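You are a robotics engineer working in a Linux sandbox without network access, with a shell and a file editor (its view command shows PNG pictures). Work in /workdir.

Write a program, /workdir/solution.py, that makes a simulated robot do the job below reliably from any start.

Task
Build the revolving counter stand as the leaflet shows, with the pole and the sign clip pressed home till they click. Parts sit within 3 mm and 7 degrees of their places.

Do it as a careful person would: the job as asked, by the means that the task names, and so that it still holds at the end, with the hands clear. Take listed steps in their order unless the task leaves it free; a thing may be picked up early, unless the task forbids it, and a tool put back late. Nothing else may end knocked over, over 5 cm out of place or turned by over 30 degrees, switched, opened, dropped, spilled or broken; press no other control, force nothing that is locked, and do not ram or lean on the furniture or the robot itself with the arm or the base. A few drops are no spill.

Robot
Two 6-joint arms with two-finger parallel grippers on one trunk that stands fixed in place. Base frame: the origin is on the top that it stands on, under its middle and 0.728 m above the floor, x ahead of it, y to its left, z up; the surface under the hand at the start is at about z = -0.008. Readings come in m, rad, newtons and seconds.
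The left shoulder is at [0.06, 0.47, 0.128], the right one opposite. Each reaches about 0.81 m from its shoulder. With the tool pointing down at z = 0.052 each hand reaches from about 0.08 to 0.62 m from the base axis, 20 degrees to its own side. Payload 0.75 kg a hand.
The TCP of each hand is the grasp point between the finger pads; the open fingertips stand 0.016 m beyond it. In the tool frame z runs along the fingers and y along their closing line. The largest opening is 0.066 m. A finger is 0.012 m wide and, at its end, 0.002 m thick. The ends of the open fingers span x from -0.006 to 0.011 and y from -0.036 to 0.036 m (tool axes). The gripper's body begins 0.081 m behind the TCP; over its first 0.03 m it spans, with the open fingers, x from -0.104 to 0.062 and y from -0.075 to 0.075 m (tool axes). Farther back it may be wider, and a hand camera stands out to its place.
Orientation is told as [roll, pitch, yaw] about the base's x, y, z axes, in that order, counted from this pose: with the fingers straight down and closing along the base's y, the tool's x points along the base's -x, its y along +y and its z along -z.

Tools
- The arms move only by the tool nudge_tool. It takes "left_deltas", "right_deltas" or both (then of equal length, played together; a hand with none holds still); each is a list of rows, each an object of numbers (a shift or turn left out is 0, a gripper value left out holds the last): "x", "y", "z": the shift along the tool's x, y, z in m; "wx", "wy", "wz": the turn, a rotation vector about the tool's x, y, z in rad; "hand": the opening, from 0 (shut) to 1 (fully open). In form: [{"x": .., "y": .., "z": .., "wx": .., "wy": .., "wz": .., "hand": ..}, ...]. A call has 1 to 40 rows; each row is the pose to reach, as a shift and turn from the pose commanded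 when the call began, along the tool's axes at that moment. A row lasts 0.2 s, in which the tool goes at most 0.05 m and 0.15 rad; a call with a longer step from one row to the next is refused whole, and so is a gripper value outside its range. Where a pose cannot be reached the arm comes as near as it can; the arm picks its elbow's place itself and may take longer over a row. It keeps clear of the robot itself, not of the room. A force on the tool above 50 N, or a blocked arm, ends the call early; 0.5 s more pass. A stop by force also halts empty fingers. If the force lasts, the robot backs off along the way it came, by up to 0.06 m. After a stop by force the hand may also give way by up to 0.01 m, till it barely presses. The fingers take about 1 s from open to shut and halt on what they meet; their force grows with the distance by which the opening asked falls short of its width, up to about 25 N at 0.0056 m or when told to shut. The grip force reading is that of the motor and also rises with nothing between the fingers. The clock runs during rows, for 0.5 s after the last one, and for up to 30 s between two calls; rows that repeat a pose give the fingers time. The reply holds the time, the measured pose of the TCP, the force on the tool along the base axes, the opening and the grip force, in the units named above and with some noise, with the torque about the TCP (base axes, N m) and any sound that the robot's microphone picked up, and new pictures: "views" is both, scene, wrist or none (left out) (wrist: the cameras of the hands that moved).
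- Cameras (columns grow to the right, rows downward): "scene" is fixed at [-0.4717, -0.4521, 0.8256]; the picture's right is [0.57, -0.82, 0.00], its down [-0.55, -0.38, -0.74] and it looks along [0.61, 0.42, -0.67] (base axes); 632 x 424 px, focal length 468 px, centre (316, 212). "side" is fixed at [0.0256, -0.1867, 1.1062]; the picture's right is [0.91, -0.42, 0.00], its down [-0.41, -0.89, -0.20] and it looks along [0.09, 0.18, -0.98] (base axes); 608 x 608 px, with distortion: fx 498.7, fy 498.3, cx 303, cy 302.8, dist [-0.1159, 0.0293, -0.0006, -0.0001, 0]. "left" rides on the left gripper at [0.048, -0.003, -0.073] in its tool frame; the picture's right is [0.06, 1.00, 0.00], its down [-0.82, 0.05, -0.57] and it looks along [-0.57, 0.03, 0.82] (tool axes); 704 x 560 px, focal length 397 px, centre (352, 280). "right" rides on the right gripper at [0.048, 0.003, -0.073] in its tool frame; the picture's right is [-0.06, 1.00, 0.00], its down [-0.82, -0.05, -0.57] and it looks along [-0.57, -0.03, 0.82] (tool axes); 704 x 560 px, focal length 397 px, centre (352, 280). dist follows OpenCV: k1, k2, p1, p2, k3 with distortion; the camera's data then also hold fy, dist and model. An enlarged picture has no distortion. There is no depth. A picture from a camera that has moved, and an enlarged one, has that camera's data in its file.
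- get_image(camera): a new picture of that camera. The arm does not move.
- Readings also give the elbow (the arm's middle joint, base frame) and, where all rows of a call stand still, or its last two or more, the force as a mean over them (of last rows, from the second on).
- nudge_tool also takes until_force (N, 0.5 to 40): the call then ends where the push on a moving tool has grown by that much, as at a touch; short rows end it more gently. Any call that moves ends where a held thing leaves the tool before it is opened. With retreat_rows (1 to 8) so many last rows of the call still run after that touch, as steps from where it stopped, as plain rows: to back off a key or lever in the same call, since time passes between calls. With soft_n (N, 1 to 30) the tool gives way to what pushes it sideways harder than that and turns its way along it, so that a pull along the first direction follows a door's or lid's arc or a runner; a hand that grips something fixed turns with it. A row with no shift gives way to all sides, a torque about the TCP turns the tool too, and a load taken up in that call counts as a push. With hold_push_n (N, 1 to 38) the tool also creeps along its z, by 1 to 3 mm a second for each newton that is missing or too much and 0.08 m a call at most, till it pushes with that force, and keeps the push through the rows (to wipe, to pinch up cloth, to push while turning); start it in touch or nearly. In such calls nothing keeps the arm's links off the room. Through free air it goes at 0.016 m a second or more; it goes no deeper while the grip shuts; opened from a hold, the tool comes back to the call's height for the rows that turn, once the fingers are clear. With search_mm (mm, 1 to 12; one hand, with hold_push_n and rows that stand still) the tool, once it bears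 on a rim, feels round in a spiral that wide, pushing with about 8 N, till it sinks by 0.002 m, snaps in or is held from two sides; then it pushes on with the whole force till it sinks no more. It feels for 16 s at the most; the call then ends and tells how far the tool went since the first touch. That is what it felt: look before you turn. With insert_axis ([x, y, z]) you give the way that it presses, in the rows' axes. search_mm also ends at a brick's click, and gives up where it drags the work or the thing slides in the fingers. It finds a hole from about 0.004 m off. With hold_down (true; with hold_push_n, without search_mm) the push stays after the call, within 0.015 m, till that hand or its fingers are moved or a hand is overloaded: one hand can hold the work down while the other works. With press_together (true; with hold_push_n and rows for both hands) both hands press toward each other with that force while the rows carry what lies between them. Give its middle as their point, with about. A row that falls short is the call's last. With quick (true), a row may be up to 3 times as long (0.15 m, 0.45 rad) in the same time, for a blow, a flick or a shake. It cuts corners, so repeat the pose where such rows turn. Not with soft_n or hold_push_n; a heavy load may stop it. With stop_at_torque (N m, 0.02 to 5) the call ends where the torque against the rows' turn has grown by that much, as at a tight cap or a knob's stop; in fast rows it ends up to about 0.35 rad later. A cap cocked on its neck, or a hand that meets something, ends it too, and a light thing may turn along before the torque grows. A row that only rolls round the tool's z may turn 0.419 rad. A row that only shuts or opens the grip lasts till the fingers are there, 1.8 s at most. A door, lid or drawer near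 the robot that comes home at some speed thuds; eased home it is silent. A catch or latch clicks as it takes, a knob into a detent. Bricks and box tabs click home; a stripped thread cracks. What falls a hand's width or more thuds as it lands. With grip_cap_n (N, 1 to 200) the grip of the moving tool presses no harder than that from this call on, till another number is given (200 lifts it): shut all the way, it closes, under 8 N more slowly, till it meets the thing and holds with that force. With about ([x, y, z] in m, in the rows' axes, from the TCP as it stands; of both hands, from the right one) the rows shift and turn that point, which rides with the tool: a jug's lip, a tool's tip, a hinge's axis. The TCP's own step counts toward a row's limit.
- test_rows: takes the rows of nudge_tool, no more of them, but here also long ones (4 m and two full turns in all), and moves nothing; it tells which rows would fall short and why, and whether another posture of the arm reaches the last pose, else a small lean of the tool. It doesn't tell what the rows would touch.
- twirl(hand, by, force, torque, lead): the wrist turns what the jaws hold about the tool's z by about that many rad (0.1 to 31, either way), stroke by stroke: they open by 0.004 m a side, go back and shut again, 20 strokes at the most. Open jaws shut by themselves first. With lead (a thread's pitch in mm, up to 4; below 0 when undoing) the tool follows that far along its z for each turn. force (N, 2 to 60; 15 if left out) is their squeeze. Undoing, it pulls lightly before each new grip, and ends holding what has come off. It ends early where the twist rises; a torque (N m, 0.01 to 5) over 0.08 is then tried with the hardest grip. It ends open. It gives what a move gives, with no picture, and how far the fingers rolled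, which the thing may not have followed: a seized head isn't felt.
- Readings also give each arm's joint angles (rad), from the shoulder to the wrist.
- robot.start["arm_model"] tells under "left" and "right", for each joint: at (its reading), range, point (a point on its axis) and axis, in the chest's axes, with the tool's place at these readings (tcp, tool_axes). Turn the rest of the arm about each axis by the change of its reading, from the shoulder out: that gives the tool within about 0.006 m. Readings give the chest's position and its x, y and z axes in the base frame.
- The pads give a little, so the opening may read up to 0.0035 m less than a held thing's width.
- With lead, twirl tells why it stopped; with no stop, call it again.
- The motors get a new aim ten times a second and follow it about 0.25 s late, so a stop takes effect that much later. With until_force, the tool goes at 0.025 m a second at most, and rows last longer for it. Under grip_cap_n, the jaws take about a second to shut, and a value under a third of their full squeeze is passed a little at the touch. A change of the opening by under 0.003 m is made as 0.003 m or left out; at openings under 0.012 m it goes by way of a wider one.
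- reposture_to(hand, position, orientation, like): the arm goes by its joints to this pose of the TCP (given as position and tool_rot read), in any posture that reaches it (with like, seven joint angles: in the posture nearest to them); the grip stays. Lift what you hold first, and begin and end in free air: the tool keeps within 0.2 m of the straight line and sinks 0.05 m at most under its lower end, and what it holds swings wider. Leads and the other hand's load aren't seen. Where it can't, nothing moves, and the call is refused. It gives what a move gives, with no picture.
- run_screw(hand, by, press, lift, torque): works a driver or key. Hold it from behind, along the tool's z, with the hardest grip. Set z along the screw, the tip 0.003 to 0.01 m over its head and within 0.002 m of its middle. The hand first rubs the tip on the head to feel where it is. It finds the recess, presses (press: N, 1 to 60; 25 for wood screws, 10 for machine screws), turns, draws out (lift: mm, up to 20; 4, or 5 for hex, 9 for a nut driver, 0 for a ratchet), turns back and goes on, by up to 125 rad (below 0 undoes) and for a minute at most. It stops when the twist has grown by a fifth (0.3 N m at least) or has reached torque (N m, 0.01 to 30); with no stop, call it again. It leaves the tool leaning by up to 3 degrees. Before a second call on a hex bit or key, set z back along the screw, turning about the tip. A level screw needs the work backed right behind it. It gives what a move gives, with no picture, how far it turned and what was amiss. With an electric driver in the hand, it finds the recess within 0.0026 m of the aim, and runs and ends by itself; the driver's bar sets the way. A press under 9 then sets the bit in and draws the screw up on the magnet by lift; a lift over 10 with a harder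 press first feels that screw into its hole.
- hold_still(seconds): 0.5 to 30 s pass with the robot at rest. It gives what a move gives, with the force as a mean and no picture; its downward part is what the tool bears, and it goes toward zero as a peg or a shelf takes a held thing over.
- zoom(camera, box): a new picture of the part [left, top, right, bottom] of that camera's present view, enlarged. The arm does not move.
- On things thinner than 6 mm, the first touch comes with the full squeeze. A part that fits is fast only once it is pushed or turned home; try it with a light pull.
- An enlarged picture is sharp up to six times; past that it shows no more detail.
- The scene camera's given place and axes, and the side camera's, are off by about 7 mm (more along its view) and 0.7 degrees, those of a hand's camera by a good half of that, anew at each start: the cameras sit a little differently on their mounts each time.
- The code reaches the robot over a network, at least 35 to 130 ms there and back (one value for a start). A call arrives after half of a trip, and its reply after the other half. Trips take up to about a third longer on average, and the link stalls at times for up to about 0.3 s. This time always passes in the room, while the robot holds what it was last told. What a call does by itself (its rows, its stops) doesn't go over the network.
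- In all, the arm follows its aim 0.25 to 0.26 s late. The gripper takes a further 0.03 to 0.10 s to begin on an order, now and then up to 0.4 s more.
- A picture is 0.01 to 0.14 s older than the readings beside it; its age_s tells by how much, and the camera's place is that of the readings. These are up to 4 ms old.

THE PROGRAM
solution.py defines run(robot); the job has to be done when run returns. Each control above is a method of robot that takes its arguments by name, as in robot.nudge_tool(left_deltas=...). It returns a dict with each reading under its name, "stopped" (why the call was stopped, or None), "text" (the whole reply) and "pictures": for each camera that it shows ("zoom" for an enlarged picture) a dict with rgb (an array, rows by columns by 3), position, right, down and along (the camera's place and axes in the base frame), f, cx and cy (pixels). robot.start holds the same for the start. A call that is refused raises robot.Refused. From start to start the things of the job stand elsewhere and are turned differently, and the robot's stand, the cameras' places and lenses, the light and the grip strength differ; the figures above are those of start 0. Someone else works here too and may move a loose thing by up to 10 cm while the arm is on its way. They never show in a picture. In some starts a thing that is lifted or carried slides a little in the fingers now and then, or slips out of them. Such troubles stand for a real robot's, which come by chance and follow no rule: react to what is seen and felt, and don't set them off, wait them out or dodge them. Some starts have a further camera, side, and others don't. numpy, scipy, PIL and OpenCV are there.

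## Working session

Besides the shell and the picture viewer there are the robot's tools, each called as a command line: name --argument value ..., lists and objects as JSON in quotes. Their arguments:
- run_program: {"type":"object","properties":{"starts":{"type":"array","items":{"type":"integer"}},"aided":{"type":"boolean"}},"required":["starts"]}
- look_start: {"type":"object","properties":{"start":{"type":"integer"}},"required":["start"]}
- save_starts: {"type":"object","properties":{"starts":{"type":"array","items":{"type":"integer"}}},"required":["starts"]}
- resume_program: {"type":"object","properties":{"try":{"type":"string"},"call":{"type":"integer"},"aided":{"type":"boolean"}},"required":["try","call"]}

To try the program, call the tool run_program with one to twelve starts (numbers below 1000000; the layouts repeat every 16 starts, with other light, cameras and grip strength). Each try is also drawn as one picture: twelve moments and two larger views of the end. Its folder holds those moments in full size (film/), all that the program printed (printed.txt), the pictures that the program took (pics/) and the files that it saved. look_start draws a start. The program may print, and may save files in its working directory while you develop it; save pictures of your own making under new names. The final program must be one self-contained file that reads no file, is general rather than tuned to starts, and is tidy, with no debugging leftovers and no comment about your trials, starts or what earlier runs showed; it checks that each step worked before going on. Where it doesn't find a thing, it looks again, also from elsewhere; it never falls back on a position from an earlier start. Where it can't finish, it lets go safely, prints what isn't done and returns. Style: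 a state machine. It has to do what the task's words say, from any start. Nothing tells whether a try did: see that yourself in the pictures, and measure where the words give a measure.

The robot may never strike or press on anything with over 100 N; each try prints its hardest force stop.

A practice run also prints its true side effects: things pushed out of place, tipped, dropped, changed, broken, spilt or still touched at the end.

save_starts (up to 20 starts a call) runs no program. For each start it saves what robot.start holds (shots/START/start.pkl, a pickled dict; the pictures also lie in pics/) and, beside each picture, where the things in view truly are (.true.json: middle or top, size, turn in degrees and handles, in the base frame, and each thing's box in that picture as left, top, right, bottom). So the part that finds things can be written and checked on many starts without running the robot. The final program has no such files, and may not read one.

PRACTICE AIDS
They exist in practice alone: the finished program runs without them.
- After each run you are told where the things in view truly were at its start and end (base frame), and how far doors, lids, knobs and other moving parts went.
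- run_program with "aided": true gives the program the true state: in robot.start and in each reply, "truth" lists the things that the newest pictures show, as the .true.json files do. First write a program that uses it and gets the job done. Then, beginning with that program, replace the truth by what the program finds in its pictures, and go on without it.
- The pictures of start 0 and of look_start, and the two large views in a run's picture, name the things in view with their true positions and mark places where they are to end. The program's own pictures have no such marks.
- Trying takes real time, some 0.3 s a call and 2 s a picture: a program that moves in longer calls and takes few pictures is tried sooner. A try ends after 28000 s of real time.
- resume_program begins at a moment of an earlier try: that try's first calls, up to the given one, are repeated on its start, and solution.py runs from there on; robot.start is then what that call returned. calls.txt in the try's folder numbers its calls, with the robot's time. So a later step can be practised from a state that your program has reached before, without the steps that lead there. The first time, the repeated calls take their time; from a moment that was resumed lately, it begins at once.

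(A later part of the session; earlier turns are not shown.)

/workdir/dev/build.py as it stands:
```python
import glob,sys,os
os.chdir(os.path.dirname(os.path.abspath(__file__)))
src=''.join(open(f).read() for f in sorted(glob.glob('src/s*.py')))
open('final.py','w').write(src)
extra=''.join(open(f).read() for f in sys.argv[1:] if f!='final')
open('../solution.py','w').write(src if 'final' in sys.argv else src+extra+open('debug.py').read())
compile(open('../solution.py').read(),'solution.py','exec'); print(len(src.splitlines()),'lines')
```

```bash
cd /workdir/dev && ls; ls src; diff -r src src_ctx13_0 | head -60; ls ../runs | tail -15
```

```text
__pycache__
a1.py
a2.py
a3.py
a4.py
a5.py
a6.py
ab.py
base0.py
bench.py
build.py
c1.py
c2.py
cal2_tail.py
cal_left.pkl
cardall.py
cardtilt.py
ce.py
ce.sh
clr.py
clr2.py
clr3.py
clr4.py
col.py
col2.py
cross.py
deaf_tail.py
debug.py
dims.py
ds.py
e1.py
e10.py
e11.py
e12.py
e2.py
e3.py
e4.py
e5.py
e7.py
e8.py
e9.py
e_tmp.py
ed.py
end.py
f1.py
f2.py
f3.py
f4.py
f5.py
fault_tail.py
final.py
flip_tail.py
g1.py
g2.py
g3.py
h1.py
h2.py
h3.py
hb.py
hk.py
hk2.py
hook_tail.py
k1.py
kin.py
lg.sh
m.png
m2.png
mont.py
pb.py
pb2.py
pb3.py
pk.py
plan.py
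pr.py
probe_tail.py
rall.sh
replay.py
rg.py
rp
rs.py
rscan.sh
sc.py
sc2.py
scan.py
sheet.py
sheet_scene.png
sheet_side.png
shs.py
sing_tail.py
sl.py
sm.py
src
src_ctx10_0
src_ctx10_1
src_ctx11_0
src_ctx12_0
src_ctx12_1
src_ctx13_0
src_ctx4_0
src_ctx5_0
src_ctx6_0
src_ctx6_1
src_ctx7_0
src_ctx8_0
src_ctx9_0
src_ctx9_1
stock.py
stock2.py
stock3.py
t1.py
t2.py
t3.py
t4.py
t5.py
t6.py
t7.py
tail1.py
tg.py
th.py
v001.jpg
v002.jpg
v003.jpg
v004.jpg
v005.jpg
v006.jpg
v007.jpg
v008.jpg
v009.jpg
v010.jpg
v011.jpg
v012.jpg
v013.jpg
v014.jpg
v015.jpg
v016.jpg
v017.jpg
v018.jpg
v019.jpg
v020.jpg
v021.jpg
v022.jpg
v023.jpg
v024.jpg
v025.jpg
v026.jpg
v027.jpg
v028.jpg
v029.jpg
v030.jpg
v031.jpg
v032.jpg
v033.jpg
v034.jpg
v035.jpg
v036.jpg
v037.jpg
v038.jpg
v039.jpg
v040.jpg
v041.jpg
v042.jpg
v043.jpg
v044.jpg
v045.jpg
v046.jpg
v047.jpg
v048.jpg
v049.jpg
v050.jpg
v051.jpg
v052.jpg
v053.jpg
v054.jpg
v055.jpg
v056.jpg
v057.jpg
v058.jpg
v059.jpg
v060.jpg
v061.jpg
v062.jpg
v063.jpg
v064.jpg
v065.jpg
v066.jpg
v067.jpg
v068.jpg
v069.jpg
v070.jpg
v071.jpg
v072.jpg
v073.jpg
v074.jpg
v075.jpg
v076.jpg
v077.jpg
v078.jpg
v079.jpg
v080.jpg
v081.jpg
v082.jpg
v083.jpg
v084.jpg
v085.jpg
v086.jpg
v087.jpg
v088.jpg
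v089.jpg
v090.jpg
v091.jpg
v092.jpg
v093.jpg
v094.jpg
why4.py
why5.py
s00_head.py
s10_shape.py
s20_parts.py
s30_vision.py
s40_chain.py
s50_belief.py
s55_arm.py
s60_plan.py
s65_scene.py
s68_grips.py
s70_job.py
diff -r src/s70_job.py src_ctx13_0/s70_job.py
521d520
<         """Take the part down to its seat; what would not drop the last bit by its own weight, till it bears."""
527c526
<         self.descend(-0.003 if self.method.clicks or self.part.kind is HOOK else 0.0012)
---
>         self.descend(-0.003 if self.method.clicks else 0.0012)
050_start155
051_start174
052_start174
053_start171
053_start179
053_start183
053_start184
053_start185
053_start186
053_start187
053_start188
053_start189
053_start190
053_start191
053_start198
```

```bash
cd /workdir/dev && cp -r src src_ctx13_1 && python3 build.py final && wc -l ../solution.py && awk 'length>120' ../solution.py | wc -l; python3 -m pyflakes ../solution.py 2>&1 | head; grep -n -i "truth\|debug\|open(\|start 0\|trial" ../solution.py | head -20; sed -n 1,420p ../solution.py
```

```text
2245 lines
2245 ../solution.py
0
python3.13: No module named pyflakes
1327:        belief, start, trials, least = self.belief, self.belief.save(), [], least - self.lenience
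1329:            if local is not None and max(trial[0] for trial in trials) > 0.68:
1343:            trials.append(((sum(shown) + least * merits.count(None)) / len(views) - handicap,
1347:        _, seen, state = max(trials, key=lambda trial: trial[0])
"""Build the revolving counter stand: pole, bearing ring, hub, four hooks, sign clip and sign card."""

from collections import namedtuple
from itertools import product

import cv2
import numpy as np
from scipy.spatial.transform import Rotation

MM = 0.001
DEG = np.pi / 180
EX, EY, EZ = np.eye(3)
TOOL_DOWN = np.diag([-1.0, 1.0, -1.0])


# ---------------------------------------------------------------- geometry

def unit(v):
    return v / (np.linalg.norm(v, axis=-1, keepdims=True) + 1e-12)


def rot(vector):
    return cv2.Rodrigues(np.asarray(vector, float))[0]


def rotvec(matrix):
    return Rotation.from_matrix(matrix).as_rotvec()


def frame(rotation=None, position=(0, 0, 0)):
    pose = np.eye(4)
    if rotation is not None:
        pose[:3, :3] = rotation
    pose[:3, 3] = position
    return pose


def upright(position, yaw=0.0):
    return frame(rot(EZ * yaw), position)


def inv(pose):
    return frame(pose[:3, :3].T, -pose[:3, :3].T @ pose[:3, 3])


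def apply(pose, points):
    return np.asarray(points) @ pose[:3, :3].T + pose[:3, 3]


def shifted(pose, shift):
    return frame(pose[:3, :3], pose[:3, 3] + shift)


def sized(pose, scale):
    return frame(pose[:3, :3], pose[:3, 3] * scale)


def stepped(pose, step):
    """The pose shifted by step[:3] and turned about its own origin by step[3:], both in the parent's axes."""
    return frame(rot(step[3:6]) @ pose[:3, :3], pose[:3, 3] + step[:3])


def gap(pose, origin):
    """The step that takes origin to pose."""
    return np.r_[pose[:3, 3] - origin[:3, 3], rotvec(pose[:3, :3] @ origin[:3, :3].T)]


def wrap(angle, period=2 * np.pi):
    return (angle + period / 2) % period - period / 2


def heading(vector):
    return float(np.arctan2(vector[1], vector[0]))


def flat(angle):
    return np.array([np.cos(angle), np.sin(angle), 0.0])


def angle_between(a, b):
    return float(np.arctan2(np.linalg.norm(np.cross(a, b)), np.dot(a, b)))


def turn_onto(a, b):
    """The smallest rotation that takes direction a to direction b."""
    return rot(unit(np.cross(a, b)) * angle_between(a, b))


def tool_axes(azimuth, tilt):
    """Fingers closing level, pointing down and leaning by tilt toward the azimuth."""
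    return rot(EZ * azimuth) @ rot(-EY * tilt) @ TOOL_DOWN


def spread(shift, turn):
    """A covariance of a step from its standard deviations in millimetres and degrees."""
    return np.diag(np.r_[np.ones(3) * shift * MM, np.ones(3) * turn * DEG] ** 2)


def turned_spread(cov, rotation):
    both = np.kron(np.eye(2), rotation)
    return both @ cov @ both.T


def carried_spread(cov, offset):
    """The covariance of the step at an offset from the point that it is given for."""
    lever = np.eye(6)
    lever[:3, 3:] = np.cross(np.eye(3), offset).T
    return lever @ cov @ lever.T


def gauge(axes, shift, turn):
    """The matrix that measures a step in units of tolerances, given in millimetres and degrees along the axes."""
    return np.kron(np.eye(2), axes.T) / np.r_[np.ones(3) * shift * MM, np.ones(3) * turn * DEG][:, None]


# ---------------------------------------------------------------- shapes as edge models

PLAIN, RED, WHITE, DARK, YELLOW, WOOD, METAL = range(7)


class Shape:
    """Sampled edges with rounded corners, and the convex solids that can hide them. Built in millimetres."""

    def __init__(self):
        self.samples = np.zeros((0, 16))
        self.solids, self.screens = [], []

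    def add(self, centres, tangent, first, second, radius, side, colour, weight):
        block = np.zeros((len(centres), 16))
        block[:, 0:3], block[:, 3:6], block[:, 6:9], block[:, 9:12] = centres * MM, tangent, first, second
        block[:, 12:] = radius * MM, side, colour, weight
        self.samples = np.vstack([self.samples, block])

    @staticmethod
    def stations(a, b, pitch):
        a, b = np.array(a, float), np.array(b, float)
        count = max(2, int(np.linalg.norm(b - a) / pitch))
        return a + np.outer((np.arange(count) + 0.5) / count, b - a), unit(b - a)

    def edge(self, a, b, first, second, fillet, colour, pitch=2.0, weight=1.0):
        """A straight edge between two faces with the given outward normals."""
        centres, tangent = self.stations(a, b, pitch)
        centres = centres - fillet * (first + second) / (1 + first @ second)
        self.add(centres, tangent, first, second, fillet, 0, colour, weight)

    def circle(self, radius, z, first, second, fillet, colour, count=36, weight=1.0):
        """A round edge about z between two faces whose normals are given as (outward, upward)."""
        angle = (np.arange(count) + 0.5) * 2 * np.pi / count
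        out = np.c_[np.cos(angle), np.sin(angle), np.zeros(count)]
        first, second = unit(out * first[0] + EZ * first[1]), unit(out * second[0] + EZ * second[1])
        centres = out * radius + EZ * z - fillet * (first + second) / (1 + first[0] @ second[0])
        self.add(centres, np.cross(EZ, out), first, second, fillet, 0, colour, weight)

    def rod(self, a, b, radius, colour, pitch=2.0, weight=1.0):
        centres, tangent = self.stations(a, b, pitch)
        for side in (-1, 1):
            self.add(centres, tangent, 0, 0, radius, side, colour, weight)
        self.prism(a, b, radius)

    def prism(self, a, b, radius):
        a, b = np.array(a, float), np.array(b, float)
        axis = unit(b - a)
        across = unit(np.cross(axis, [0.3, 0.9, 0.1]))
        normals = np.array([rot(axis * k * np.pi / 6) @ across for k in range(12)])
        offsets = np.r_[normals @ a + radius * 0.96 - 0.15, axis @ b - 0.25, -axis @ a - 0.25]
        self.solids.append((np.vstack([normals, axis, -axis]), offsets * MM))

    def block(self, low, high, inset=0.0):
        self.solids.append((np.vstack([np.eye(3), -np.eye(3)]), (np.r_[high, -np.array(low, float)] - inset) * MM))

    def box(self, low, high, fillet, colour, pitch=2.0, skip=(), weight=1.0):
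        """A box; skip names faces, as (axis, sign), whose edges do not show."""
        bounds = {-1: np.array(low, float), 1: np.array(high, float)}
        for k in range(3):
            i, j = (k + 1) % 3, (k + 2) % 3
            for si in (-1, 1):
                for sj in (-1, 1):
                    if (i, si) in skip or (j, sj) in skip:
                        continue
                    a = np.zeros(3)
                    a[i], a[j] = bounds[si][i], bounds[sj][j]
                    b = a.copy()
                    a[k], b[k] = low[k] + fillet, high[k] - fillet
                    if b[k] - a[k] > 2.0:
                        self.edge(a, b, np.eye(3)[i] * si, np.eye(3)[j] * sj, fillet, colour, pitch, weight)
        self.block(low, high, 0.2 + 0.35 * fillet)

    def mouth(self, low, high, z, fillet, colour, pitch=2.0):
        """The rim of a rectangular hole in a face that looks up."""
        (x0, y0), (x1, y1) = low, high
        for a, b, inward in (((x0, y0 + 1), (x0, y1 - 1), EX), ((x1, y0 + 1), (x1, y1 - 1), -EX),
                             ((x0 + 1, y0), (x1 - 1, y0), EY), ((x0 + 1, y1), (x1 - 1, y1), -EY)):
            self.edge((*a, z), (*b, z), EZ, inward, fillet, colour, pitch)

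    def join(self, other, pose=np.eye(4)):
        """Add another shape at a pose whose position is in metres at nominal size."""
        block = other.samples.copy()
        block[:, 0:3] = apply(pose, block[:, 0:3])
        for k in (3, 6, 9):
            block[:, k:k + 3] = block[:, k:k + 3] @ pose[:3, :3].T
        self.samples = np.vstack([self.samples, block])
        self.solids += moved_solids(other.solids, pose)
        return self

    def outline(self, eye):
        """Points, tangents and outward normals of the edges seen from eye, which are on, and which are rims."""
        s = self.samples
        centre, tangent, first, second, radius, side = s[:, :3], s[:, 3:6], s[:, 6:9], s[:, 9:12], s[:, 12], s[:, 13]
        ray = centre - eye
        square = ray - tangent * np.sum(ray * tangent, 1, keepdims=True)
        sine = np.minimum(radius / (np.linalg.norm(square, axis=1) + 1e-9), 0.9)[:, None]
        square = unit(square)
        across = np.cross(tangent, square)
        sign = np.where(side != 0, side, np.sign(np.sum(across * (first + second), 1)))[:, None]
        grazing = sign * across * np.sqrt(1 - sine ** 2) - sine * square
        facing = np.c_[-np.sum(first * square, 1), -np.sum(second * square, 1)]
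        rim = (side != 0) | (facing.min(1) < 0.08)
        on = ((side != 0) | (facing.max(1) > 0.02)) & (np.abs(np.sum(unit(ray) * tangent, 1)) < 0.985)
        normal = np.where(rim[:, None], grazing, unit(first + second))
        return centre + normal * radius[:, None], tangent, normal, on, rim


def moved_solids(solids, pose, scale=1.0):
    result = []
    for normals, offsets in solids:
        normals = normals @ pose[:3, :3].T
        result.append((normals, offsets * scale + normals @ pose[:3, 3]))
    return result


def hidden(points, eye, solids):
    """Which points have one of the convex solids between them and the eye."""
    result = np.zeros(len(points), bool)
    for normals, offsets in solids:
        room = offsets - points @ normals.T
        rate = (eye - points) @ normals.T
        reach = room / np.where(np.abs(rate) < 1e-12, 1e-12, rate)
        enter = np.where(rate < 0, reach, 0).max(1)
        leave = np.where(rate >= 0, reach, 1).min(1)
        result |= np.maximum(enter, 0) < np.minimum(leave, 1)
    return result


# ---------------------------------------------------------------- the parts, in millimetres at nominal size

UP, DOWN, OUT, IN = (0, 1), (0, -1), (1, 0), (-1, 0)
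BOSS_TOP, SPIGOT, SHOULDER, POLE_TOP = 50.0, 32.0, 170.0, 250.0
RING_HEIGHT, HUB_HEIGHT, HUB_REACH, POCKET, TANG = 12.0, 26.0, 28.5, 21.2, 17.8
CLIP_BORE, SLOT_FLOOR, CLIP_TOP = 16.0, 22.4, 37.2
CARD_HEIGHT, STRIPE = 66.0, 58.0


def foot_shape():
    shape = Shape()
    shape.circle(85, 11, (0.2, 1), OUT, 2, DARK, 72)
    shape.circle(85, 0, DOWN, OUT, 0, DARK, 72)
    shape.prism((0, 0, 0), (0, 0, 11), 85)
    shape.circle(8.6, BOSS_TOP, UP, IN, 0, PLAIN, 48)
    shape.circle(17.2, BOSS_TOP, UP, OUT, 1.2, PLAIN, 36, 0.6)
    shape.circle(17.3, 28, OUT, (0.3, 1), 0, PLAIN, 36, 0.4)
    shape.rod((0, 0, 28), (0, 0, BOSS_TOP), 17.2, PLAIN)
    return shape


def pole_shape():
    shape = Shape()
    shape.rod((0, 0, 2.5), (0, 0, SPIGOT), 8, METAL)
    shape.rod((0, 0, SPIGOT), (0, 0, SHOULDER), 10, PLAIN, 5, 0.5)
    shape.rod((0, 0, SHOULDER), (0, 0, POLE_TOP - 2.5), 7, PLAIN, 3, 0.7)
    shape.circle(8, 2.2, (1, -0.8), OUT, 0, METAL, 36)
    shape.circle(10, SPIGOT, DOWN, OUT, 0, METAL, 36, 0.5)
    shape.circle(10, SHOULDER, UP, OUT, 0, PLAIN, 36)
    shape.circle(5.2, POLE_TOP, UP, (1, 0.6), 0, PLAIN, 36)
    return shape


def ring_shape():
    shape = Shape()
    shape.circle(16, RING_HEIGHT, UP, OUT, 0, WHITE)
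    shape.circle(16, 0, DOWN, OUT, 0, WHITE)
    shape.circle(7.45, RING_HEIGHT, UP, IN, 0, WHITE, 24)
    shape.rod((0, 0, 0), (0, 0, RING_HEIGHT), 16, WHITE)
    return shape


def pockets_shape():
    shape, pocket = Shape(), Shape()
    pocket.mouth((16.8, -7.43), (25.55, 7.43), HUB_HEIGHT, 0.75, RED)
    for k in range(4):
        shape.join(pocket, upright((0, 0, 0), k * np.pi / 2))
    return shape


def hub_shape():
    shape, wing = pockets_shape(), Shape()
    shape.circle(7.45, HUB_HEIGHT, UP, IN, 0, RED, 24)
    shape.circle(7.45, 0, DOWN, IN, 0, RED, 24)
    shape.prism((0, 0, 0), (0, 0, HUB_HEIGHT), 15)
    wing.box((12, -10.4, 0), (HUB_REACH, 10.4, HUB_HEIGHT), 0.75, RED, skip=[(0, -1)])
    for k in range(4):
        shape.join(wing, upright((0, 0, 0), k * np.pi / 2))
    return shape


def hook_shape():
    shape, cap = Shape(), Shape()
    bend, tip = np.array([79, 0, 9.4]), np.array([90.2, 0, 19.4])
    shape.box((-7.05, -9, 0), (7.05, 9, 18), 1.5, DARK)
    shape.box((-3.95, -6.95, -TANG), (3.95, 6.95, 0), 0.9, DARK, skip=[(2, 1)])
    shape.rod((8, 0, 9.4), bend - 2 * EX, 2.22, WHITE, 3)
    shape.rod(bend + 2 * unit(tip - bend), tip, 2.22, WHITE, 1.5)
    cap.circle(2.22, 0, UP, OUT, 0, WHITE, 12)
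    return shape.join(cap, frame(turn_onto(EZ, tip - bend), tip * MM))


def clip_shape():
    shape = Shape()
    shape.circle(12.42, 20.3, UP, OUT, 1.5, RED)
    shape.circle(12.42, 0, DOWN, OUT, 0, RED)
    shape.circle(8.3, 0, DOWN, (-1, -1), 0, RED)
    shape.rod((0, 0, 0), (0, 0, 20.3), 12.42, RED)
    shape.box((-22, -5.5, 19.6), (22, 5.5, CLIP_TOP), 0.8, RED, skip=[(2, 1)])
    shape.solids.pop()
    shape.block((-22, -5.5, 19.6), (22, 5.5, SLOT_FLOOR), 0.45)
    for low, high in ((1.52, 5.5), (-5.5, -1.52)):
        cheek = Shape()
        cheek.box((-22, low, SLOT_FLOOR), (22, high, CLIP_TOP), 0.8, RED, skip=[(2, -1)])
        cheek.samples = cheek.samples[(np.abs(cheek.samples[:, 5]) < 0.5) | (np.abs(cheek.samples[:, 1]) < 3.5 * MM)]
        shape.join(cheek)
    return shape


def card_shape():
    shape = Shape()
    shape.box((-55, -1.26, 0), (55, 1.26, CARD_HEIGHT), 0.1, YELLOW, 3)
    shape.samples[shape.samples[:, 2] > STRIPE * MM, 14] = PLAIN
    for side in (-1, 1):
        shape.edge((-53, side * 1.26, STRIPE), (53, side * 1.26, STRIPE), EY * side, EY * side, 0, PLAIN, 3)
        for z, face in ((0, -EZ), (CARD_HEIGHT, EZ)):
            shape.edge((side * 55, -0.6, z), (side * 55, 0.6, z), EX * side, face, 0, YELLOW, 0.4, 0.7)
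    return shape


def block_shape():
    shape = Shape()
    shape.box((-24, -24, 0), (24, 24, 35), 0.8, WOOD)
    return shape


def finger_shape(opening):
    """The edges of both fingers that the hand's own camera sees against the room, and the fingers' bulk."""
    shape = Shape()
    for side in (-1, 1):
        inner = opening / MM / 2 + 0.15

        def corner(near, outer, back):
            return np.array([8.38 + 0.205 * back if near else -1.52 - 0.352 * back,
                             side * (inner + (1.84 + 0.425 * back if outer else 0.095 * back)), 16 - back])

        faces = np.array([[0, -side, -0.095], [0, side, 0.425], [1, 0, 0.205], [-1, 0, 0.352], [0, 0, 1]])
        inward, outward, near, far, _ = unit(faces)
        shape.edge(corner(1, 1, 0.5), corner(1, 1, 30), near, outward, 0, DARK, 1)
        shape.edge(corner(0, 0, 0.5), corner(0, 0, 40), far, inward, 0, DARK, 1.5)
        shape.edge(corner(0, 0, 0), corner(1, 0, 0), EZ, inward, 0, DARK, 0.7)
        shape.screens.append((faces, (np.sum(faces * [corner(0, 0, 0), corner(0, 1, 0), corner(1, 0, 0),
                                                      corner(0, 0, 0), corner(0, 0, 0)], 1) + 0.8) * MM))
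        carrier = Shape()
        carrier.block((-25, min(side * (inner + 9), side * (inner + 75)), -90),
                      (19, max(side * (inner + 9), side * (inner + 75)), -38))
        carrier.block((-104, min(0, side * 75), -200), (62, max(0, side * 75), -84))
        shape.screens += carrier.solids
    return shape


class Kind:
    """What is known of one sort of thing.

    paint, mark: the colour to look for, and the point in the middle of that colour
    period: the turn about its z after which it looks the same, 0 for any turn
    bulk: rounded boxes that enclose it, as (centre, half sizes, radius)
    """

    def __init__(self, name, shape, paint, mark, period, bulk):
        self.name, self.shape, self.paint, self.mark, self.period = name, shape, paint, np.array(mark) * MM, period
        self.bulk = [(np.array(centre) * MM, np.array(half) * MM, radius * MM) for centre, half, radius in bulk]
        self.size = np.linalg.norm(np.ptp(shape.samples[:, :3], axis=0))


FOOT = Kind("foot", foot_shape(), DARK, (0, 0, 18), 0,
            [((0, 0, 0), (72, 30, 0), 14), ((0, 0, 0), (30, 72, 0), 14), ((0, 0, 0), (55, 55, 0), 14),
             ((0, 0, 12), (25, 25, 0), 14), ((0, 0, 30), (0, 0, 8), 19)])
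POLE = Kind("pole", pole_shape(), PLAIN, (0, 0, 125), 0, [((0, 0, 125), (0, 0, 116), 10)])
RING = Kind("bearing ring", ring_shape(), WHITE, (0, 0, 9), 0, [((0, 0, 6), (9, 9, 0), 7)])
HUB = Kind("hub", hub_shape(), RED, (0, 0, 18), np.pi / 2,
           [((0, 0, 13), (25, 7, 9), 4), ((0, 0, 13), (7, 25, 9), 4)])
HOOK = Kind("hook", hook_shape(), WHITE, (49, 0, 10), 2 * np.pi,
            [((0, 0, 0), (3, 5, 14), 4), ((43, 0, 9.4), (36, 0, 0), 3), ((85, 0, 15), (3, 0, 3), 4)])
CLIP = Kind("sign clip", clip_shape(), RED, (0, 0, 24), np.pi,
            [((0, 0, 10), (5, 5, 3), 8), ((0, 0, 28), (18, 1, 5), 5)])
CARD = Kind("sign card", card_shape(), YELLOW, (0, 0, 36), np.pi, [((0, 0, 33), (53, 0, 31), 3)])
BLOCK = Kind("pole's block", block_shape(), WOOD, (0, 0, 27), np.pi / 2, [((0, 0, 17), (23, 23, 17), 2)])


# ---------------------------------------------------------------- fitting shapes to pictures

def ramp(x, low, high):
    return np.clip((x - low) / (high - low), 0, 1)


def colour_fit(rgb):
    """How well colours agree with each of the paints, from 0 to 1, along a new last axis."""
    r, g, b = rgb[..., 0] + 8, rgb[..., 1] + 8, rgb[..., 2] + 8
    top = np.maximum(np.maximum(r, g), b)
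    low = np.minimum(np.minimum(r, g), b)
    shaded_red = 0.6 * ramp(-top, -90, -60) * ramp(r / g, 1.15, 1.35)
    return np.stack([np.ones_like(r),
                     np.maximum(ramp(r / g / np.maximum(g / b, 1) ** 0.6, 1.14, 1.36), shaded_red),
                     ramp(top, 50, 110) * ramp(low / top, 0.55, 0.75),
                     ramp(-top, -170, -115) * ramp(low / top, 0.5, 0.7),
                     ramp(g / b, 1.5, 2.1) * ramp(g / r, 0.5, 0.62),
```

run_program --starts '[199,200,201,202,203,204,205,206,207,208,209,210]'

```text
start 199: the program ran to its end; ended at 490 s after 383 calls; force stops 0; side effects: none; picture: runs/054_start199/film.png
truly, at the start (base frame, m): cast stand foot middle [0.185, 0.078, 0.016], turned -101.0 degrees; bearing ring middle [-0.024, 0.156, -0.003], turned -61.0 degrees; hook hub middle [0.116, 0.281, 0.004], turned -68.0 degrees; display hook middle [0.061, -0.156, 0.016], turned -4.0 degrees; display hook middle [0.058, -0.202, 0.016], turned -4.0 degrees; display hook middle [0.055, -0.247, 0.016], turned -4.0 degrees; display hook middle [0.052, -0.293, 0.016], turned -4.0 degrees; sign card middle [0.212, -0.275, 0.028], turned -94.0 degrees; stand pole middle [0.257, 0.233, 0.116], turned -94.0 degrees; sign clip middle [0.334, -0.038, 0.009], turned -104.0 degrees; leaflet middle [0.409, -0.305, 0.118], turned -76.0 degrees
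truly, at the end (base frame, m): cast stand foot middle [0.185, 0.078, 0.016], turned -101.0 degrees; bearing ring middle [0.185, 0.078, 0.176], turned -167.0 degrees; hook hub middle [0.185, 0.078, 0.194], turned 73.0 degrees; display hook middle [0.127, 0.096, 0.206], turned 163.0 degrees; display hook middle [0.203, 0.136, 0.206], turned 73.0 degrees; display hook middle [0.242, 0.06, 0.206], turned -17.0 degrees; display hook middle [0.167, 0.021, 0.207], turned -107.0 degrees; sign card middle [0.184, 0.079, 0.285], turned -107.0 degrees; stand pole middle [0.185, 0.078, 0.128], turned -116.0 degrees; sign clip middle [0.185, 0.078, 0.249], turned -108.0 degrees; leaflet middle [0.409, -0.305, 0.118], turned -76.0 degrees
The stand is built.

start 200: the program ran to its end; ended at 497 s after 376 calls; force stops 1, the hardest at 50 N; side effects: none; picture: runs/054_start200/film.png
truly, at the start (base frame, m): cast stand foot middle [0.181, 0.032, 0.025], turned -77.0 degrees; bearing ring middle [0.091, 0.199, 0.005], turned -94.0 degrees; hook hub middle [-0.007, 0.277, 0.012], turned -28.0 degrees; display hook middle [0.116, -0.152, 0.025], turned 6.0 degrees; display hook middle [0.121, -0.202, 0.025], turned 6.0 degrees; display hook middle [0.126, -0.252, 0.025], turned 6.0 degrees; display hook middle [0.131, -0.302, 0.025], turned 6.0 degrees; sign card middle [0.281, -0.251, 0.038], turned -84.0 degrees; stand pole middle [0.24, 0.258, 0.135], turned -84.0 degrees; sign clip middle [0.224, -0.152, 0.018], turned -97.0 degrees; leaflet middle [0.471, -0.282, 0.136], turned -79.0 degrees
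truly, at the end (base frame, m): cast stand foot middle [0.181, 0.032, 0.025], turned -77.0 degrees; bearing ring middle [0.181, 0.032, 0.202], turned -165.0 degrees; hook hub middle [0.181, 0.032, 0.222], turned 165.0 degrees; display hook middle [0.117, 0.049, 0.235], turned 165.0 degrees; display hook middle [0.198, 0.096, 0.235], turned 75.0 degrees; display hook middle [0.245, 0.016, 0.235], turned -15.0 degrees; display hook middle [0.164, -0.032, 0.236], turned -105.0 degrees; sign card middle [0.18, 0.032, 0.322], turned -104.0 degrees; stand pole middle [0.181, 0.032, 0.149], turned -106.0 degrees; sign clip middle [0.181, 0.032, 0.283], turned -104.0 degrees; leaflet middle [0.471, -0.282, 0.136], turned -79.0 degrees
While pressing, the left arm was stopped in row 5 (left hand): the force on the tool passed its limit at 50 N (the readings are from after the stop); the commanded pose is now the measured one
The stand is built.

start 201: the program ran to its end; ended at 517 s after 404 calls; force stops 1, the hardest at 50 N; side effects: none; picture: runs/054_start201/film.png
truly, at the start (base frame, m): cast stand foot middle [0.199, 0.068, 0.026], turned -80.0 degrees; bearing ring middle [0.052, 0.27, 0.005], turned -63.0 degrees; hook hub middle [0.213, 0.401, 0.013], turned -69.0 degrees; display hook middle [0.11, -0.123, 0.026], turned 3.0 degrees; display hook middle [0.113, -0.174, 0.026], turned 3.0 degrees; display hook middle [0.116, -0.225, 0.026], turned 3.0 degrees; display hook middle [0.119, -0.277, 0.026], turned 3.0 degrees; sign card middle [0.27, -0.231, 0.04], turned -87.0 degrees; stand pole middle [0.252, 0.279, 0.138], turned -87.0 degrees; sign clip middle [0.263, -0.095, 0.019], turned -83.0 degrees; carton of carded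 spares middle [0.515, 0.585, 0.046], turned -91.0 degrees
truly, at the end (base frame, m): cast stand foot middle [0.199, 0.068, 0.026], turned -80.0 degrees; bearing ring middle [0.2, 0.069, 0.206], turned -173.0 degrees; hook hub middle [0.199, 0.068, 0.227], turned -21.0 degrees; display hook middle [0.136, 0.091, 0.24], turned 159.0 degrees; display hook middle [0.223, 0.131, 0.24], turned 69.0 degrees; display hook middle [0.262, 0.044, 0.24], turned -21.0 degrees; display hook middle [0.175, 0.005, 0.24], turned -111.0 degrees; sign card middle [0.2, 0.068, 0.328], turned -111.0 degrees; stand pole middle [0.199, 0.068, 0.152], turned -120.0 degrees; sign clip middle [0.199, 0.068, 0.288], turned -110.0 degrees
While pressing, the right arm was stopped in row 4 (right hand): the force on the tool passed its limit at 50 N (the readings are from after the stop); the commanded pose is now the measured one
The stand is built.

start 202: the program ran to its end; ended at 458 s after 364 calls; force stops 0; side effects: none; picture: runs/054_start202/film.png
truly, at the start (base frame, m): cast stand foot middle [0.165, -0.008, 0.02], turned -98.0 degrees; bearing ring middle [0.181, 0.207, 0.002], turned -72.0 degrees; hook hub middle [0.193, 0.329, 0.008], turned -93.0 degrees; display hook middle [0.08, -0.175, 0.02], turned -2.0 degrees; display hook middle [0.078, -0.22, 0.02], turned -2.0 degrees; display hook middle [0.076, -0.265, 0.02], turned -2.0 degrees; display hook middle [0.075, -0.311, 0.02], turned -2.0 degrees; sign card middle [0.234, -0.289, 0.032], turned -92.0 degrees; stand pole middle [0.265, 0.22, 0.119], turned -92.0 degrees; sign clip middle [0.222, -0.157, 0.014], turned -95.0 degrees; leaflet middle [0.465, -0.31, 0.137], turned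 -107.0 degrees
truly, at the end (base frame, m): cast stand foot middle [0.165, -0.008, 0.02], turned -98.0 degrees; bearing ring middle [0.165, -0.008, 0.179], turned 105.0 degrees; hook hub middle [0.165, -0.007, 0.197], turned -15.0 degrees; display hook middle [0.107, 0.008, 0.209], turned 165.0 degrees; display hook middle [0.181, 0.05, 0.209], turned 75.0 degrees; display hook middle [0.222, -0.023, 0.209], turned -15.0 degrees; display hook middle [0.149, -0.065, 0.209], turned -105.0 degrees; sign card middle [0.165, -0.008, 0.287], turned -106.0 degrees; stand pole middle [0.165, -0.008, 0.131], turned -120.0 degrees; sign clip middle [0.165, -0.008, 0.251], turned -105.0 degrees; leaflet middle [0.465, -0.31, 0.137], turned -107.0 degrees
The stand is built.

start 203: the program ran to its end; ended at 482 s after 372 calls; force stops 0; side effects: none; picture: runs/054_start203/film.png
truly, at the start (base frame, m): cast stand foot middle [0.184, 0.045, 0.027], turned -99.0 degrees; bearing ring middle [-0.017, 0.09, 0.006], turned -111.0 degrees; hook hub middle [0.139, 0.273, 0.014], turned -46.0 degrees; display hook middle [0.086, -0.15, 0.027], turned 4.0 degrees; display hook middle [0.09, -0.202, 0.027], turned 4.0 degrees; display hook middle [0.093, -0.253, 0.027], turned 4.0 degrees; display hook middle [0.096, -0.304, 0.027], turned 4.0 degrees; sign card middle [0.247, -0.258, 0.041], turned -86.0 degrees; stand pole middle [0.226, 0.252, 0.139], turned -86.0 degrees; sign clip middle [0.193, -0.114, 0.02], turned -107.0 degrees; leaflet middle [0.479, -0.118, 0.125], turned -72.0 degrees
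truly, at the end (base frame, m): cast stand foot middle [0.184, 0.045, 0.027], turned -99.0 degrees; bearing ring middle [0.185, 0.046, 0.208], turned 77.0 degrees; hook hub middle [0.185, 0.046, 0.228], turned 164.0 degrees; display hook middle [0.12, 0.064, 0.241], turned 164.0 degrees; display hook middle [0.203, 0.111, 0.241], turned 74.0 degrees; display hook middle [0.25, 0.028, 0.241], turned -16.0 degrees; display hook middle [0.167, -0.019, 0.242], turned -106.0 degrees; sign card middle [0.185, 0.045, 0.33], turned -105.0 degrees; stand pole middle [0.184, 0.045, 0.153], turned -105.0 degrees; sign clip middle [0.184, 0.045, 0.289], turned -105.0 degrees; leaflet middle [0.479, -0.118, 0.125], turned -72.0 degrees
The stand is built.

start 204: the program ran to its end; ended at 494 s after 371 calls; force stops 0; side effects: none; picture: runs/054_start204/film.png
truly, at the start (base frame, m): cast stand foot middle [0.19, 0.072, 0.023], turned -85.0 degrees; bearing ring middle [-0.014, 0.174, 0.004], turned -95.0 degrees; hook hub middle [0.152, 0.247, 0.011], turned -105.0 degrees; display hook middle [0.06, -0.14, 0.023], turned -6.0 degrees; display hook middle [0.056, -0.187, 0.023], turned -6.0 degrees; display hook middle [0.051, -0.234, 0.023], turned -6.0 degrees; display hook middle [0.046, -0.28, 0.023], turned -6.0 degrees; sign card middle [0.209, -0.266, 0.035], turned -96.0 degrees; stand pole middle [0.268, 0.241, 0.126], turned -96.0 degrees; sign clip middle [0.186, -0.143, 0.016], turned -86.0 degrees; leaflet middle [0.462, -0.238, 0.121], turned -105.0 degrees; carton of carded spares middle [0.575, 0.502, 0.103], turned 170.0 degrees
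truly, at the end (base frame, m): cast stand foot middle [0.19, 0.072, 0.023], turned -85.0 degrees; bearing ring middle [0.19, 0.073, 0.188], turned -137.0 degrees; hook hub middle [0.19, 0.073, 0.207], turned 161.0 degrees; display hook middle [0.131, 0.093, 0.219], turned 161.0 degrees; display hook middle [0.21, 0.131, 0.219], turned 71.0 degrees; display hook middle [0.248, 0.052, 0.219], turned -19.0 degrees; display hook middle [0.169, 0.014, 0.219], turned -109.0 degrees; sign card middle [0.19, 0.073, 0.3], turned -109.0 degrees; stand pole middle [0.19, 0.072, 0.138], turned -115.0 degrees; sign clip middle [0.19, 0.072, 0.263], turned -109.0 degrees; leaflet middle [0.462, -0.238, 0.121], turned -105.0 degrees
The stand is built.

start 205: the program ran to its end; ended at 512 s after 377 calls; force stops 0; side effects: none; picture: runs/054_start205/film.png
truly, at the start (base frame, m): cast stand foot middle [0.191, 0.046, 0.022], turned -85.0 degrees; bearing ring middle [0.215, 0.267, 0.004], turned -109.0 degrees; hook hub middle [0.039, 0.311, 0.01], turned -95.0 degrees; display hook middle [0.077, -0.172, 0.022], turned -6.0 degrees; display hook middle [0.072, -0.216, 0.022], turned -6.0 degrees; display hook middle [0.068, -0.26, 0.022], turned -6.0 degrees; display hook middle [0.063, -0.305, 0.022], turned -6.0 degrees; sign card middle [0.228, -0.294, 0.034], turned -96.0 degrees; stand pole middle [0.287, 0.212, 0.119], turned -96.0 degrees; sign clip middle [0.221, -0.104, 0.016], turned -81.0 degrees; leaflet middle [0.443, -0.221, 0.131], turned -98.0 degrees
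truly, at the end (base frame, m): cast stand foot middle [0.191, 0.046, 0.022], turned -85.0 degrees; bearing ring middle [0.191, 0.046, 0.178], turned 163.0 degrees; hook hub middle [0.191, 0.046, 0.195], turned 163.0 degrees; display hook middle [0.135, 0.064, 0.207], turned 163.0 degrees; display hook middle [0.209, 0.102, 0.207], turned 73.0 degrees; display hook middle [0.247, 0.029, 0.207], turned -17.0 degrees; display hook middle [0.174, -0.009, 0.207], turned -107.0 degrees; sign card middle [0.191, 0.046, 0.283], turned 74.0 degrees; stand pole middle [0.191, 0.046, 0.131], turned -120.0 degrees; sign clip middle [0.191, 0.046, 0.249], turned -107.0 degrees; leaflet middle [0.443, -0.221, 0.131], turned -98.0 degrees
Setback: the hub is not where it was
The stand is built.

start 206: the program ran to its end; ended at 516 s after 377 calls; force stops 0; side effects: none; picture: runs/054_start206/film.png
truly, at the start (base frame, m): cast stand foot middle [0.158, 0.094, 0.016], turned -96.0 degrees; bearing ring middle [0.161, 0.233, -0.003], turned -77.0 degrees; hook hub middle [0.019, 0.337, 0.004], turned -83.0 degrees; display hook middle [0.06, -0.149, 0.016], turned -3.0 degrees; display hook middle [0.057, -0.196, 0.016], turned -3.0 degrees; display hook middle [0.055, -0.243, 0.016], turned -3.0 degrees; display hook middle [0.052, -0.291, 0.016], turned -3.0 degrees; sign card middle [0.21, -0.268, 0.028], turned -93.0 degrees; stand pole middle [0.25, 0.24, 0.119], turned -93.0 degrees; sign clip middle [0.187, -0.126, 0.009], turned -61.0 degrees; leaflet middle [0.434, -0.28, 0.131], turned -77.0 degrees; carton of carded spares middle [0.545, 0.515, 0.06], turned -97.0 degrees
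truly, at the end (base frame, m): cast stand foot middle [0.158, 0.094, 0.016], turned -96.0 degrees; bearing ring middle [0.158, 0.094, 0.183], turned 137.0 degrees; hook hub middle [0.158, 0.094, 0.201], turned -13.0 degrees; display hook middle [0.097, 0.108, 0.214], turned 167.0 degrees; display hook middle [0.172, 0.155, 0.214], turned 77.0 degrees; display hook middle [0.219, 0.081, 0.214], turned -13.0 degrees; display hook middle [0.144, 0.033, 0.214], turned -103.0 degrees; sign card middle [0.16, 0.093, 0.295], turned 79.0 degrees; stand pole middle [0.158, 0.094, 0.132], turned -121.0 degrees; sign clip middle [0.158, 0.094, 0.258], turned -101.0 degrees; leaflet middle [0.434, -0.28, 0.131], turned -77.0 degrees
Setback: the right arm was short of its aim
Setback: the right arm was short of its aim
Setback: no clear way was found
The stand is built.

start 207: the program ran to its end; ended at 455 s after 370 calls; force stops 0; side effects: none; picture: runs/054_start207/film.png
truly, at the start (base frame, m): cast stand foot middle [0.17, 0.07, 0.021], turned -76.0 degrees; bearing ring middle [0.003, 0.133, 0.001], turned -78.0 degrees; hook hub middle [0.107, 0.218, 0.009], turned -83.0 degrees; display hook middle [0.08, -0.157, 0.022], turned 4.0 degrees; display hook middle [0.084, -0.206, 0.022], turned 4.0 degrees; display hook middle [0.087, -0.256, 0.022], turned 4.0 degrees; display hook middle [0.091, -0.306, 0.022], turned 4.0 degrees; sign card middle [0.243, -0.26, 0.035], turned -86.0 degrees; stand pole middle [0.217, 0.249, 0.131], turned -86.0 degrees; sign clip middle [0.205, -0.094, 0.014], turned -119.0 degrees; leaflet middle [0.396, -0.258, 0.121], turned -89.0 degrees
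truly, at the end (base frame, m): cast stand foot middle [0.17, 0.07, 0.021], turned -76.0 degrees; bearing ring middle [0.17, 0.07, 0.197], turned 6.0 degrees; hook hub middle [0.17, 0.07, 0.217], turned 166.0 degrees; display hook middle [0.106, 0.086, 0.23], turned 166.0 degrees; display hook middle [0.186, 0.134, 0.23], turned 76.0 degrees; display hook middle [0.234, 0.054, 0.23], turned -14.0 degrees; display hook middle [0.154, 0.006, 0.23], turned -104.0 degrees; sign card middle [0.169, 0.07, 0.316], turned -104.0 degrees; stand pole middle [0.17, 0.07, 0.144], turned -109.0 degrees; sign clip middle [0.17, 0.07, 0.277], turned -104.0 degrees; leaflet middle [0.396, -0.258, 0.121], turned -89.0 degrees
The stand is built.

start 208: the program ran to its end; ended at 510 s after 370 calls; force stops 0; side effects: none; picture: runs/054_start208/film.png
truly, at the start (base frame, m): cast stand foot middle [0.186, 0.063, 0.016], turned -113.0 degrees; bearing ring middle [0.041, 0.188, -0.002], turned -108.0 degrees; hook hub middle [0.092, 0.336, 0.005], turned -42.0 degrees; display hook middle [0.087, -0.149, 0.016], turned -1.0 degrees; display hook middle [0.086, -0.194, 0.016], turned -1.0 degrees; display hook middle [0.085, -0.24, 0.016], turned -1.0 degrees; display hook middle [0.084, -0.285, 0.016], turned -1.0 degrees; sign card middle [0.244, -0.26, 0.028], turned -91.0 degrees; stand pole middle [0.266, 0.249, 0.115], turned -91.0 degrees; sign clip middle [0.164, -0.162, 0.01], turned -83.0 degrees; leaflet middle [0.423, -0.351, 0.134], turned -101.0 degrees
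truly, at the end (base frame, m): cast stand foot middle [0.186, 0.063, 0.016], turned -113.0 degrees; bearing ring middle [0.186, 0.064, 0.175], turned 130.0 degrees; hook hub middle [0.186, 0.064, 0.193], turned 72.0 degrees; display hook middle [0.129, 0.082, 0.204], turned 162.0 degrees; display hook middle [0.204, 0.12, 0.204], turned 72.0 degrees; display hook middle [0.242, 0.046, 0.204], turned -18.0 degrees; display hook middle [0.167, 0.007, 0.204], turned -108.0 degrees; sign card middle [0.187, 0.063, 0.282], turned -108.0 degrees; stand pole middle [0.186, 0.063, 0.127], turned -121.0 degrees; sign clip middle [0.186, 0.063, 0.247], turned -108.0 degrees; leaflet middle [0.423, -0.351, 0.134], turned -101.0 degrees
The stand is built.

start 209: the program ran to its end; ended at 495 s after 371 calls; force stops 0; side effects: none; picture: runs/054_start209/film.png
truly, at the start (base frame, m): cast stand foot middle [0.156, 0.086, 0.016], turned -98.0 degrees; bearing ring middle [-0.004, 0.162, -0.003], turned -74.0 degrees; hook hub middle [0.026, 0.296, 0.004], turned -36.0 degrees; display hook middle [0.088, -0.159, 0.016], turned 7.0 degrees; display hook middle [0.093, -0.205, 0.016], turned 7.0 degrees; display hook middle [0.099, -0.252, 0.016], turned 7.0 degrees; display hook middle [0.105, -0.299, 0.016], turned 7.0 degrees; sign card middle [0.257, -0.25, 0.029], turned -83.0 degrees; stand pole middle [0.208, 0.258, 0.119], turned -83.0 degrees; sign clip middle [0.117, -0.089, 0.01], turned -99.0 degrees; leaflet middle [0.452, -0.208, 0.125], turned -92.0 degrees; carton of carded spares middle [0.451, 0.58, 0.04], turned -87.0 degrees
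truly, at the end (base frame, m): cast stand foot middle [0.156, 0.086, 0.016], turned -98.0 degrees; bearing ring middle [0.157, 0.087, 0.181], turned -163.0 degrees; hook hub middle [0.156, 0.086, 0.2], turned -14.0 degrees; display hook middle [0.096, 0.102, 0.212], turned 166.0 degrees; display hook middle [0.172, 0.146, 0.212], turned 76.0 degrees; display hook middle [0.216, 0.072, 0.212], turned -14.0 degrees; display hook middle [0.141, 0.027, 0.212], turned -104.0 degrees; sign card middle [0.156, 0.086, 0.293], turned -105.0 degrees; stand pole middle [0.156, 0.086, 0.131], turned -110.0 degrees; sign clip middle [0.156, 0.086, 0.256], turned -104.0 degrees; leaflet middle [0.452, -0.208, 0.125], turned -92.0 degrees
The stand is built.

start 210: the program ran to its end; ended at 477 s after 374 calls; force stops 0; side effects: none; picture: runs/054_start210/film.png
truly, at the start (base frame, m): cast stand foot middle [0.179, 0.067, 0.018], turned -81.0 degrees; bearing ring middle [0.135, 0.202, -0.001], turned -100.0 degrees; hook hub middle [0.074, 0.293, 0.006], turned -48.0 degrees; display hook middle [0.096, -0.158, 0.019], turned 0.0 degrees; display hook middle [0.096, -0.208, 0.019], turned 0.0 degrees; display hook middle [0.096, -0.257, 0.019], turned 0.0 degrees; display hook middle [0.097, -0.307, 0.019], turned 0.0 degrees; sign card middle [0.251, -0.272, 0.032], turned -90.0 degrees; stand pole middle [0.262, 0.238, 0.127], turned -90.0 degrees; sign clip middle [0.239, -0.094, 0.012], turned -110.0 degrees; leaflet middle [0.41, -0.336, 0.136], turned -84.0 degrees
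truly, at the end (base frame, m): cast stand foot middle [0.179, 0.067, 0.018], turned -81.0 degrees; bearing ring middle [0.179, 0.068, 0.193], turned 99.0 degrees; hook hub middle [0.178, 0.067, 0.213], turned 71.0 degrees; display hook middle [0.117, 0.088, 0.226], turned 161.0 degrees; display hook middle [0.2, 0.129, 0.226], turned 71.0 degrees; display hook middle [0.24, 0.046, 0.226], turned -19.0 degrees; display hook middle [0.158, 0.005, 0.226], turned -108.0 degrees; sign card middle [0.178, 0.067, 0.311], turned -108.0 degrees; stand pole middle [0.179, 0.067, 0.14], turned -121.0 degrees; sign clip middle [0.179, 0.067, 0.272], turned -108.0 degrees; leaflet middle [0.41, -0.336, 0.136], turned -84.0 degrees
Setback: the bearing ring is not where it was
The stand is built.
```

View /workdir/runs/054_start206/film.png

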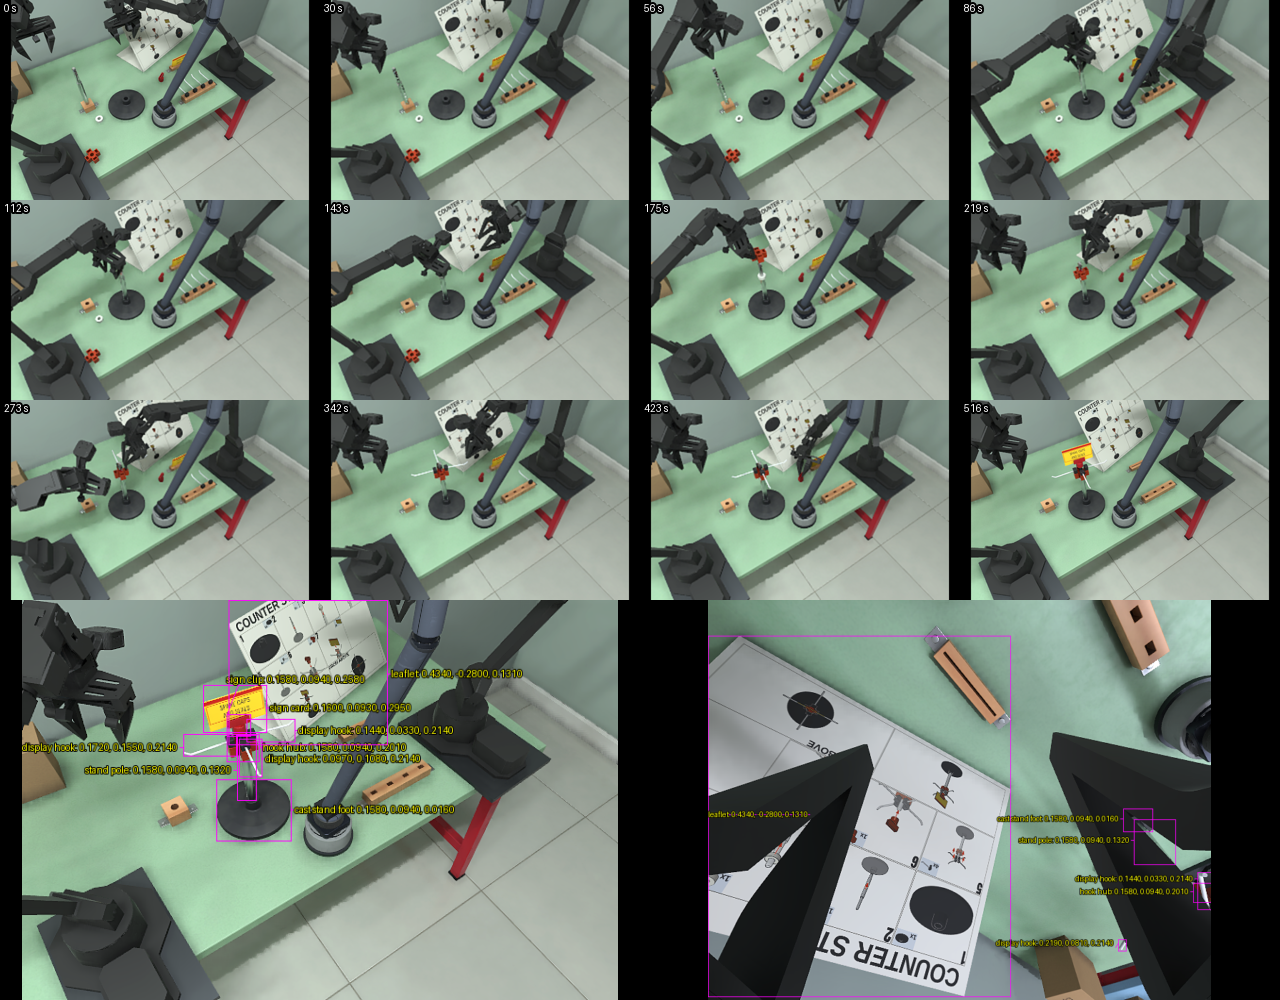

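```bash
cd /workdir/runs/054_start206; ls; ls film | head -20; cat printed.txt; tail -5 calls.txt; for s in 199 200 201 202 203 204 205 206 207 208 209 210; do echo -n "$s: "; grep -c -i click ../054_start$s/calls.txt; done
```

```text
calls.txt
film
film.png
pics
printed.txt
solution.py
00_0s.png
01_30s.png
02_56s.png
03_86s.png
04_112s.png
05_143s.png
06_175s.png
07_219s.png
08_273s.png
09_342s.png
10_423s.png
11_516s.png
Setback: the right arm was short of its aim
Setback: the right arm was short of its aim
Setback: no clear way was found
The stand is built.
373 508.2 s nudge_tool
374 508.3 s zoom
375 508.5 s zoom
376 512.9 s nudge_tool
377 516.2 s nudge_tool
199: 0
200: 0
201: 0
202: 0
203: 0
204: 0
205: 0
206: 0
207: 0
208: 0
209: 0
210: 0
```

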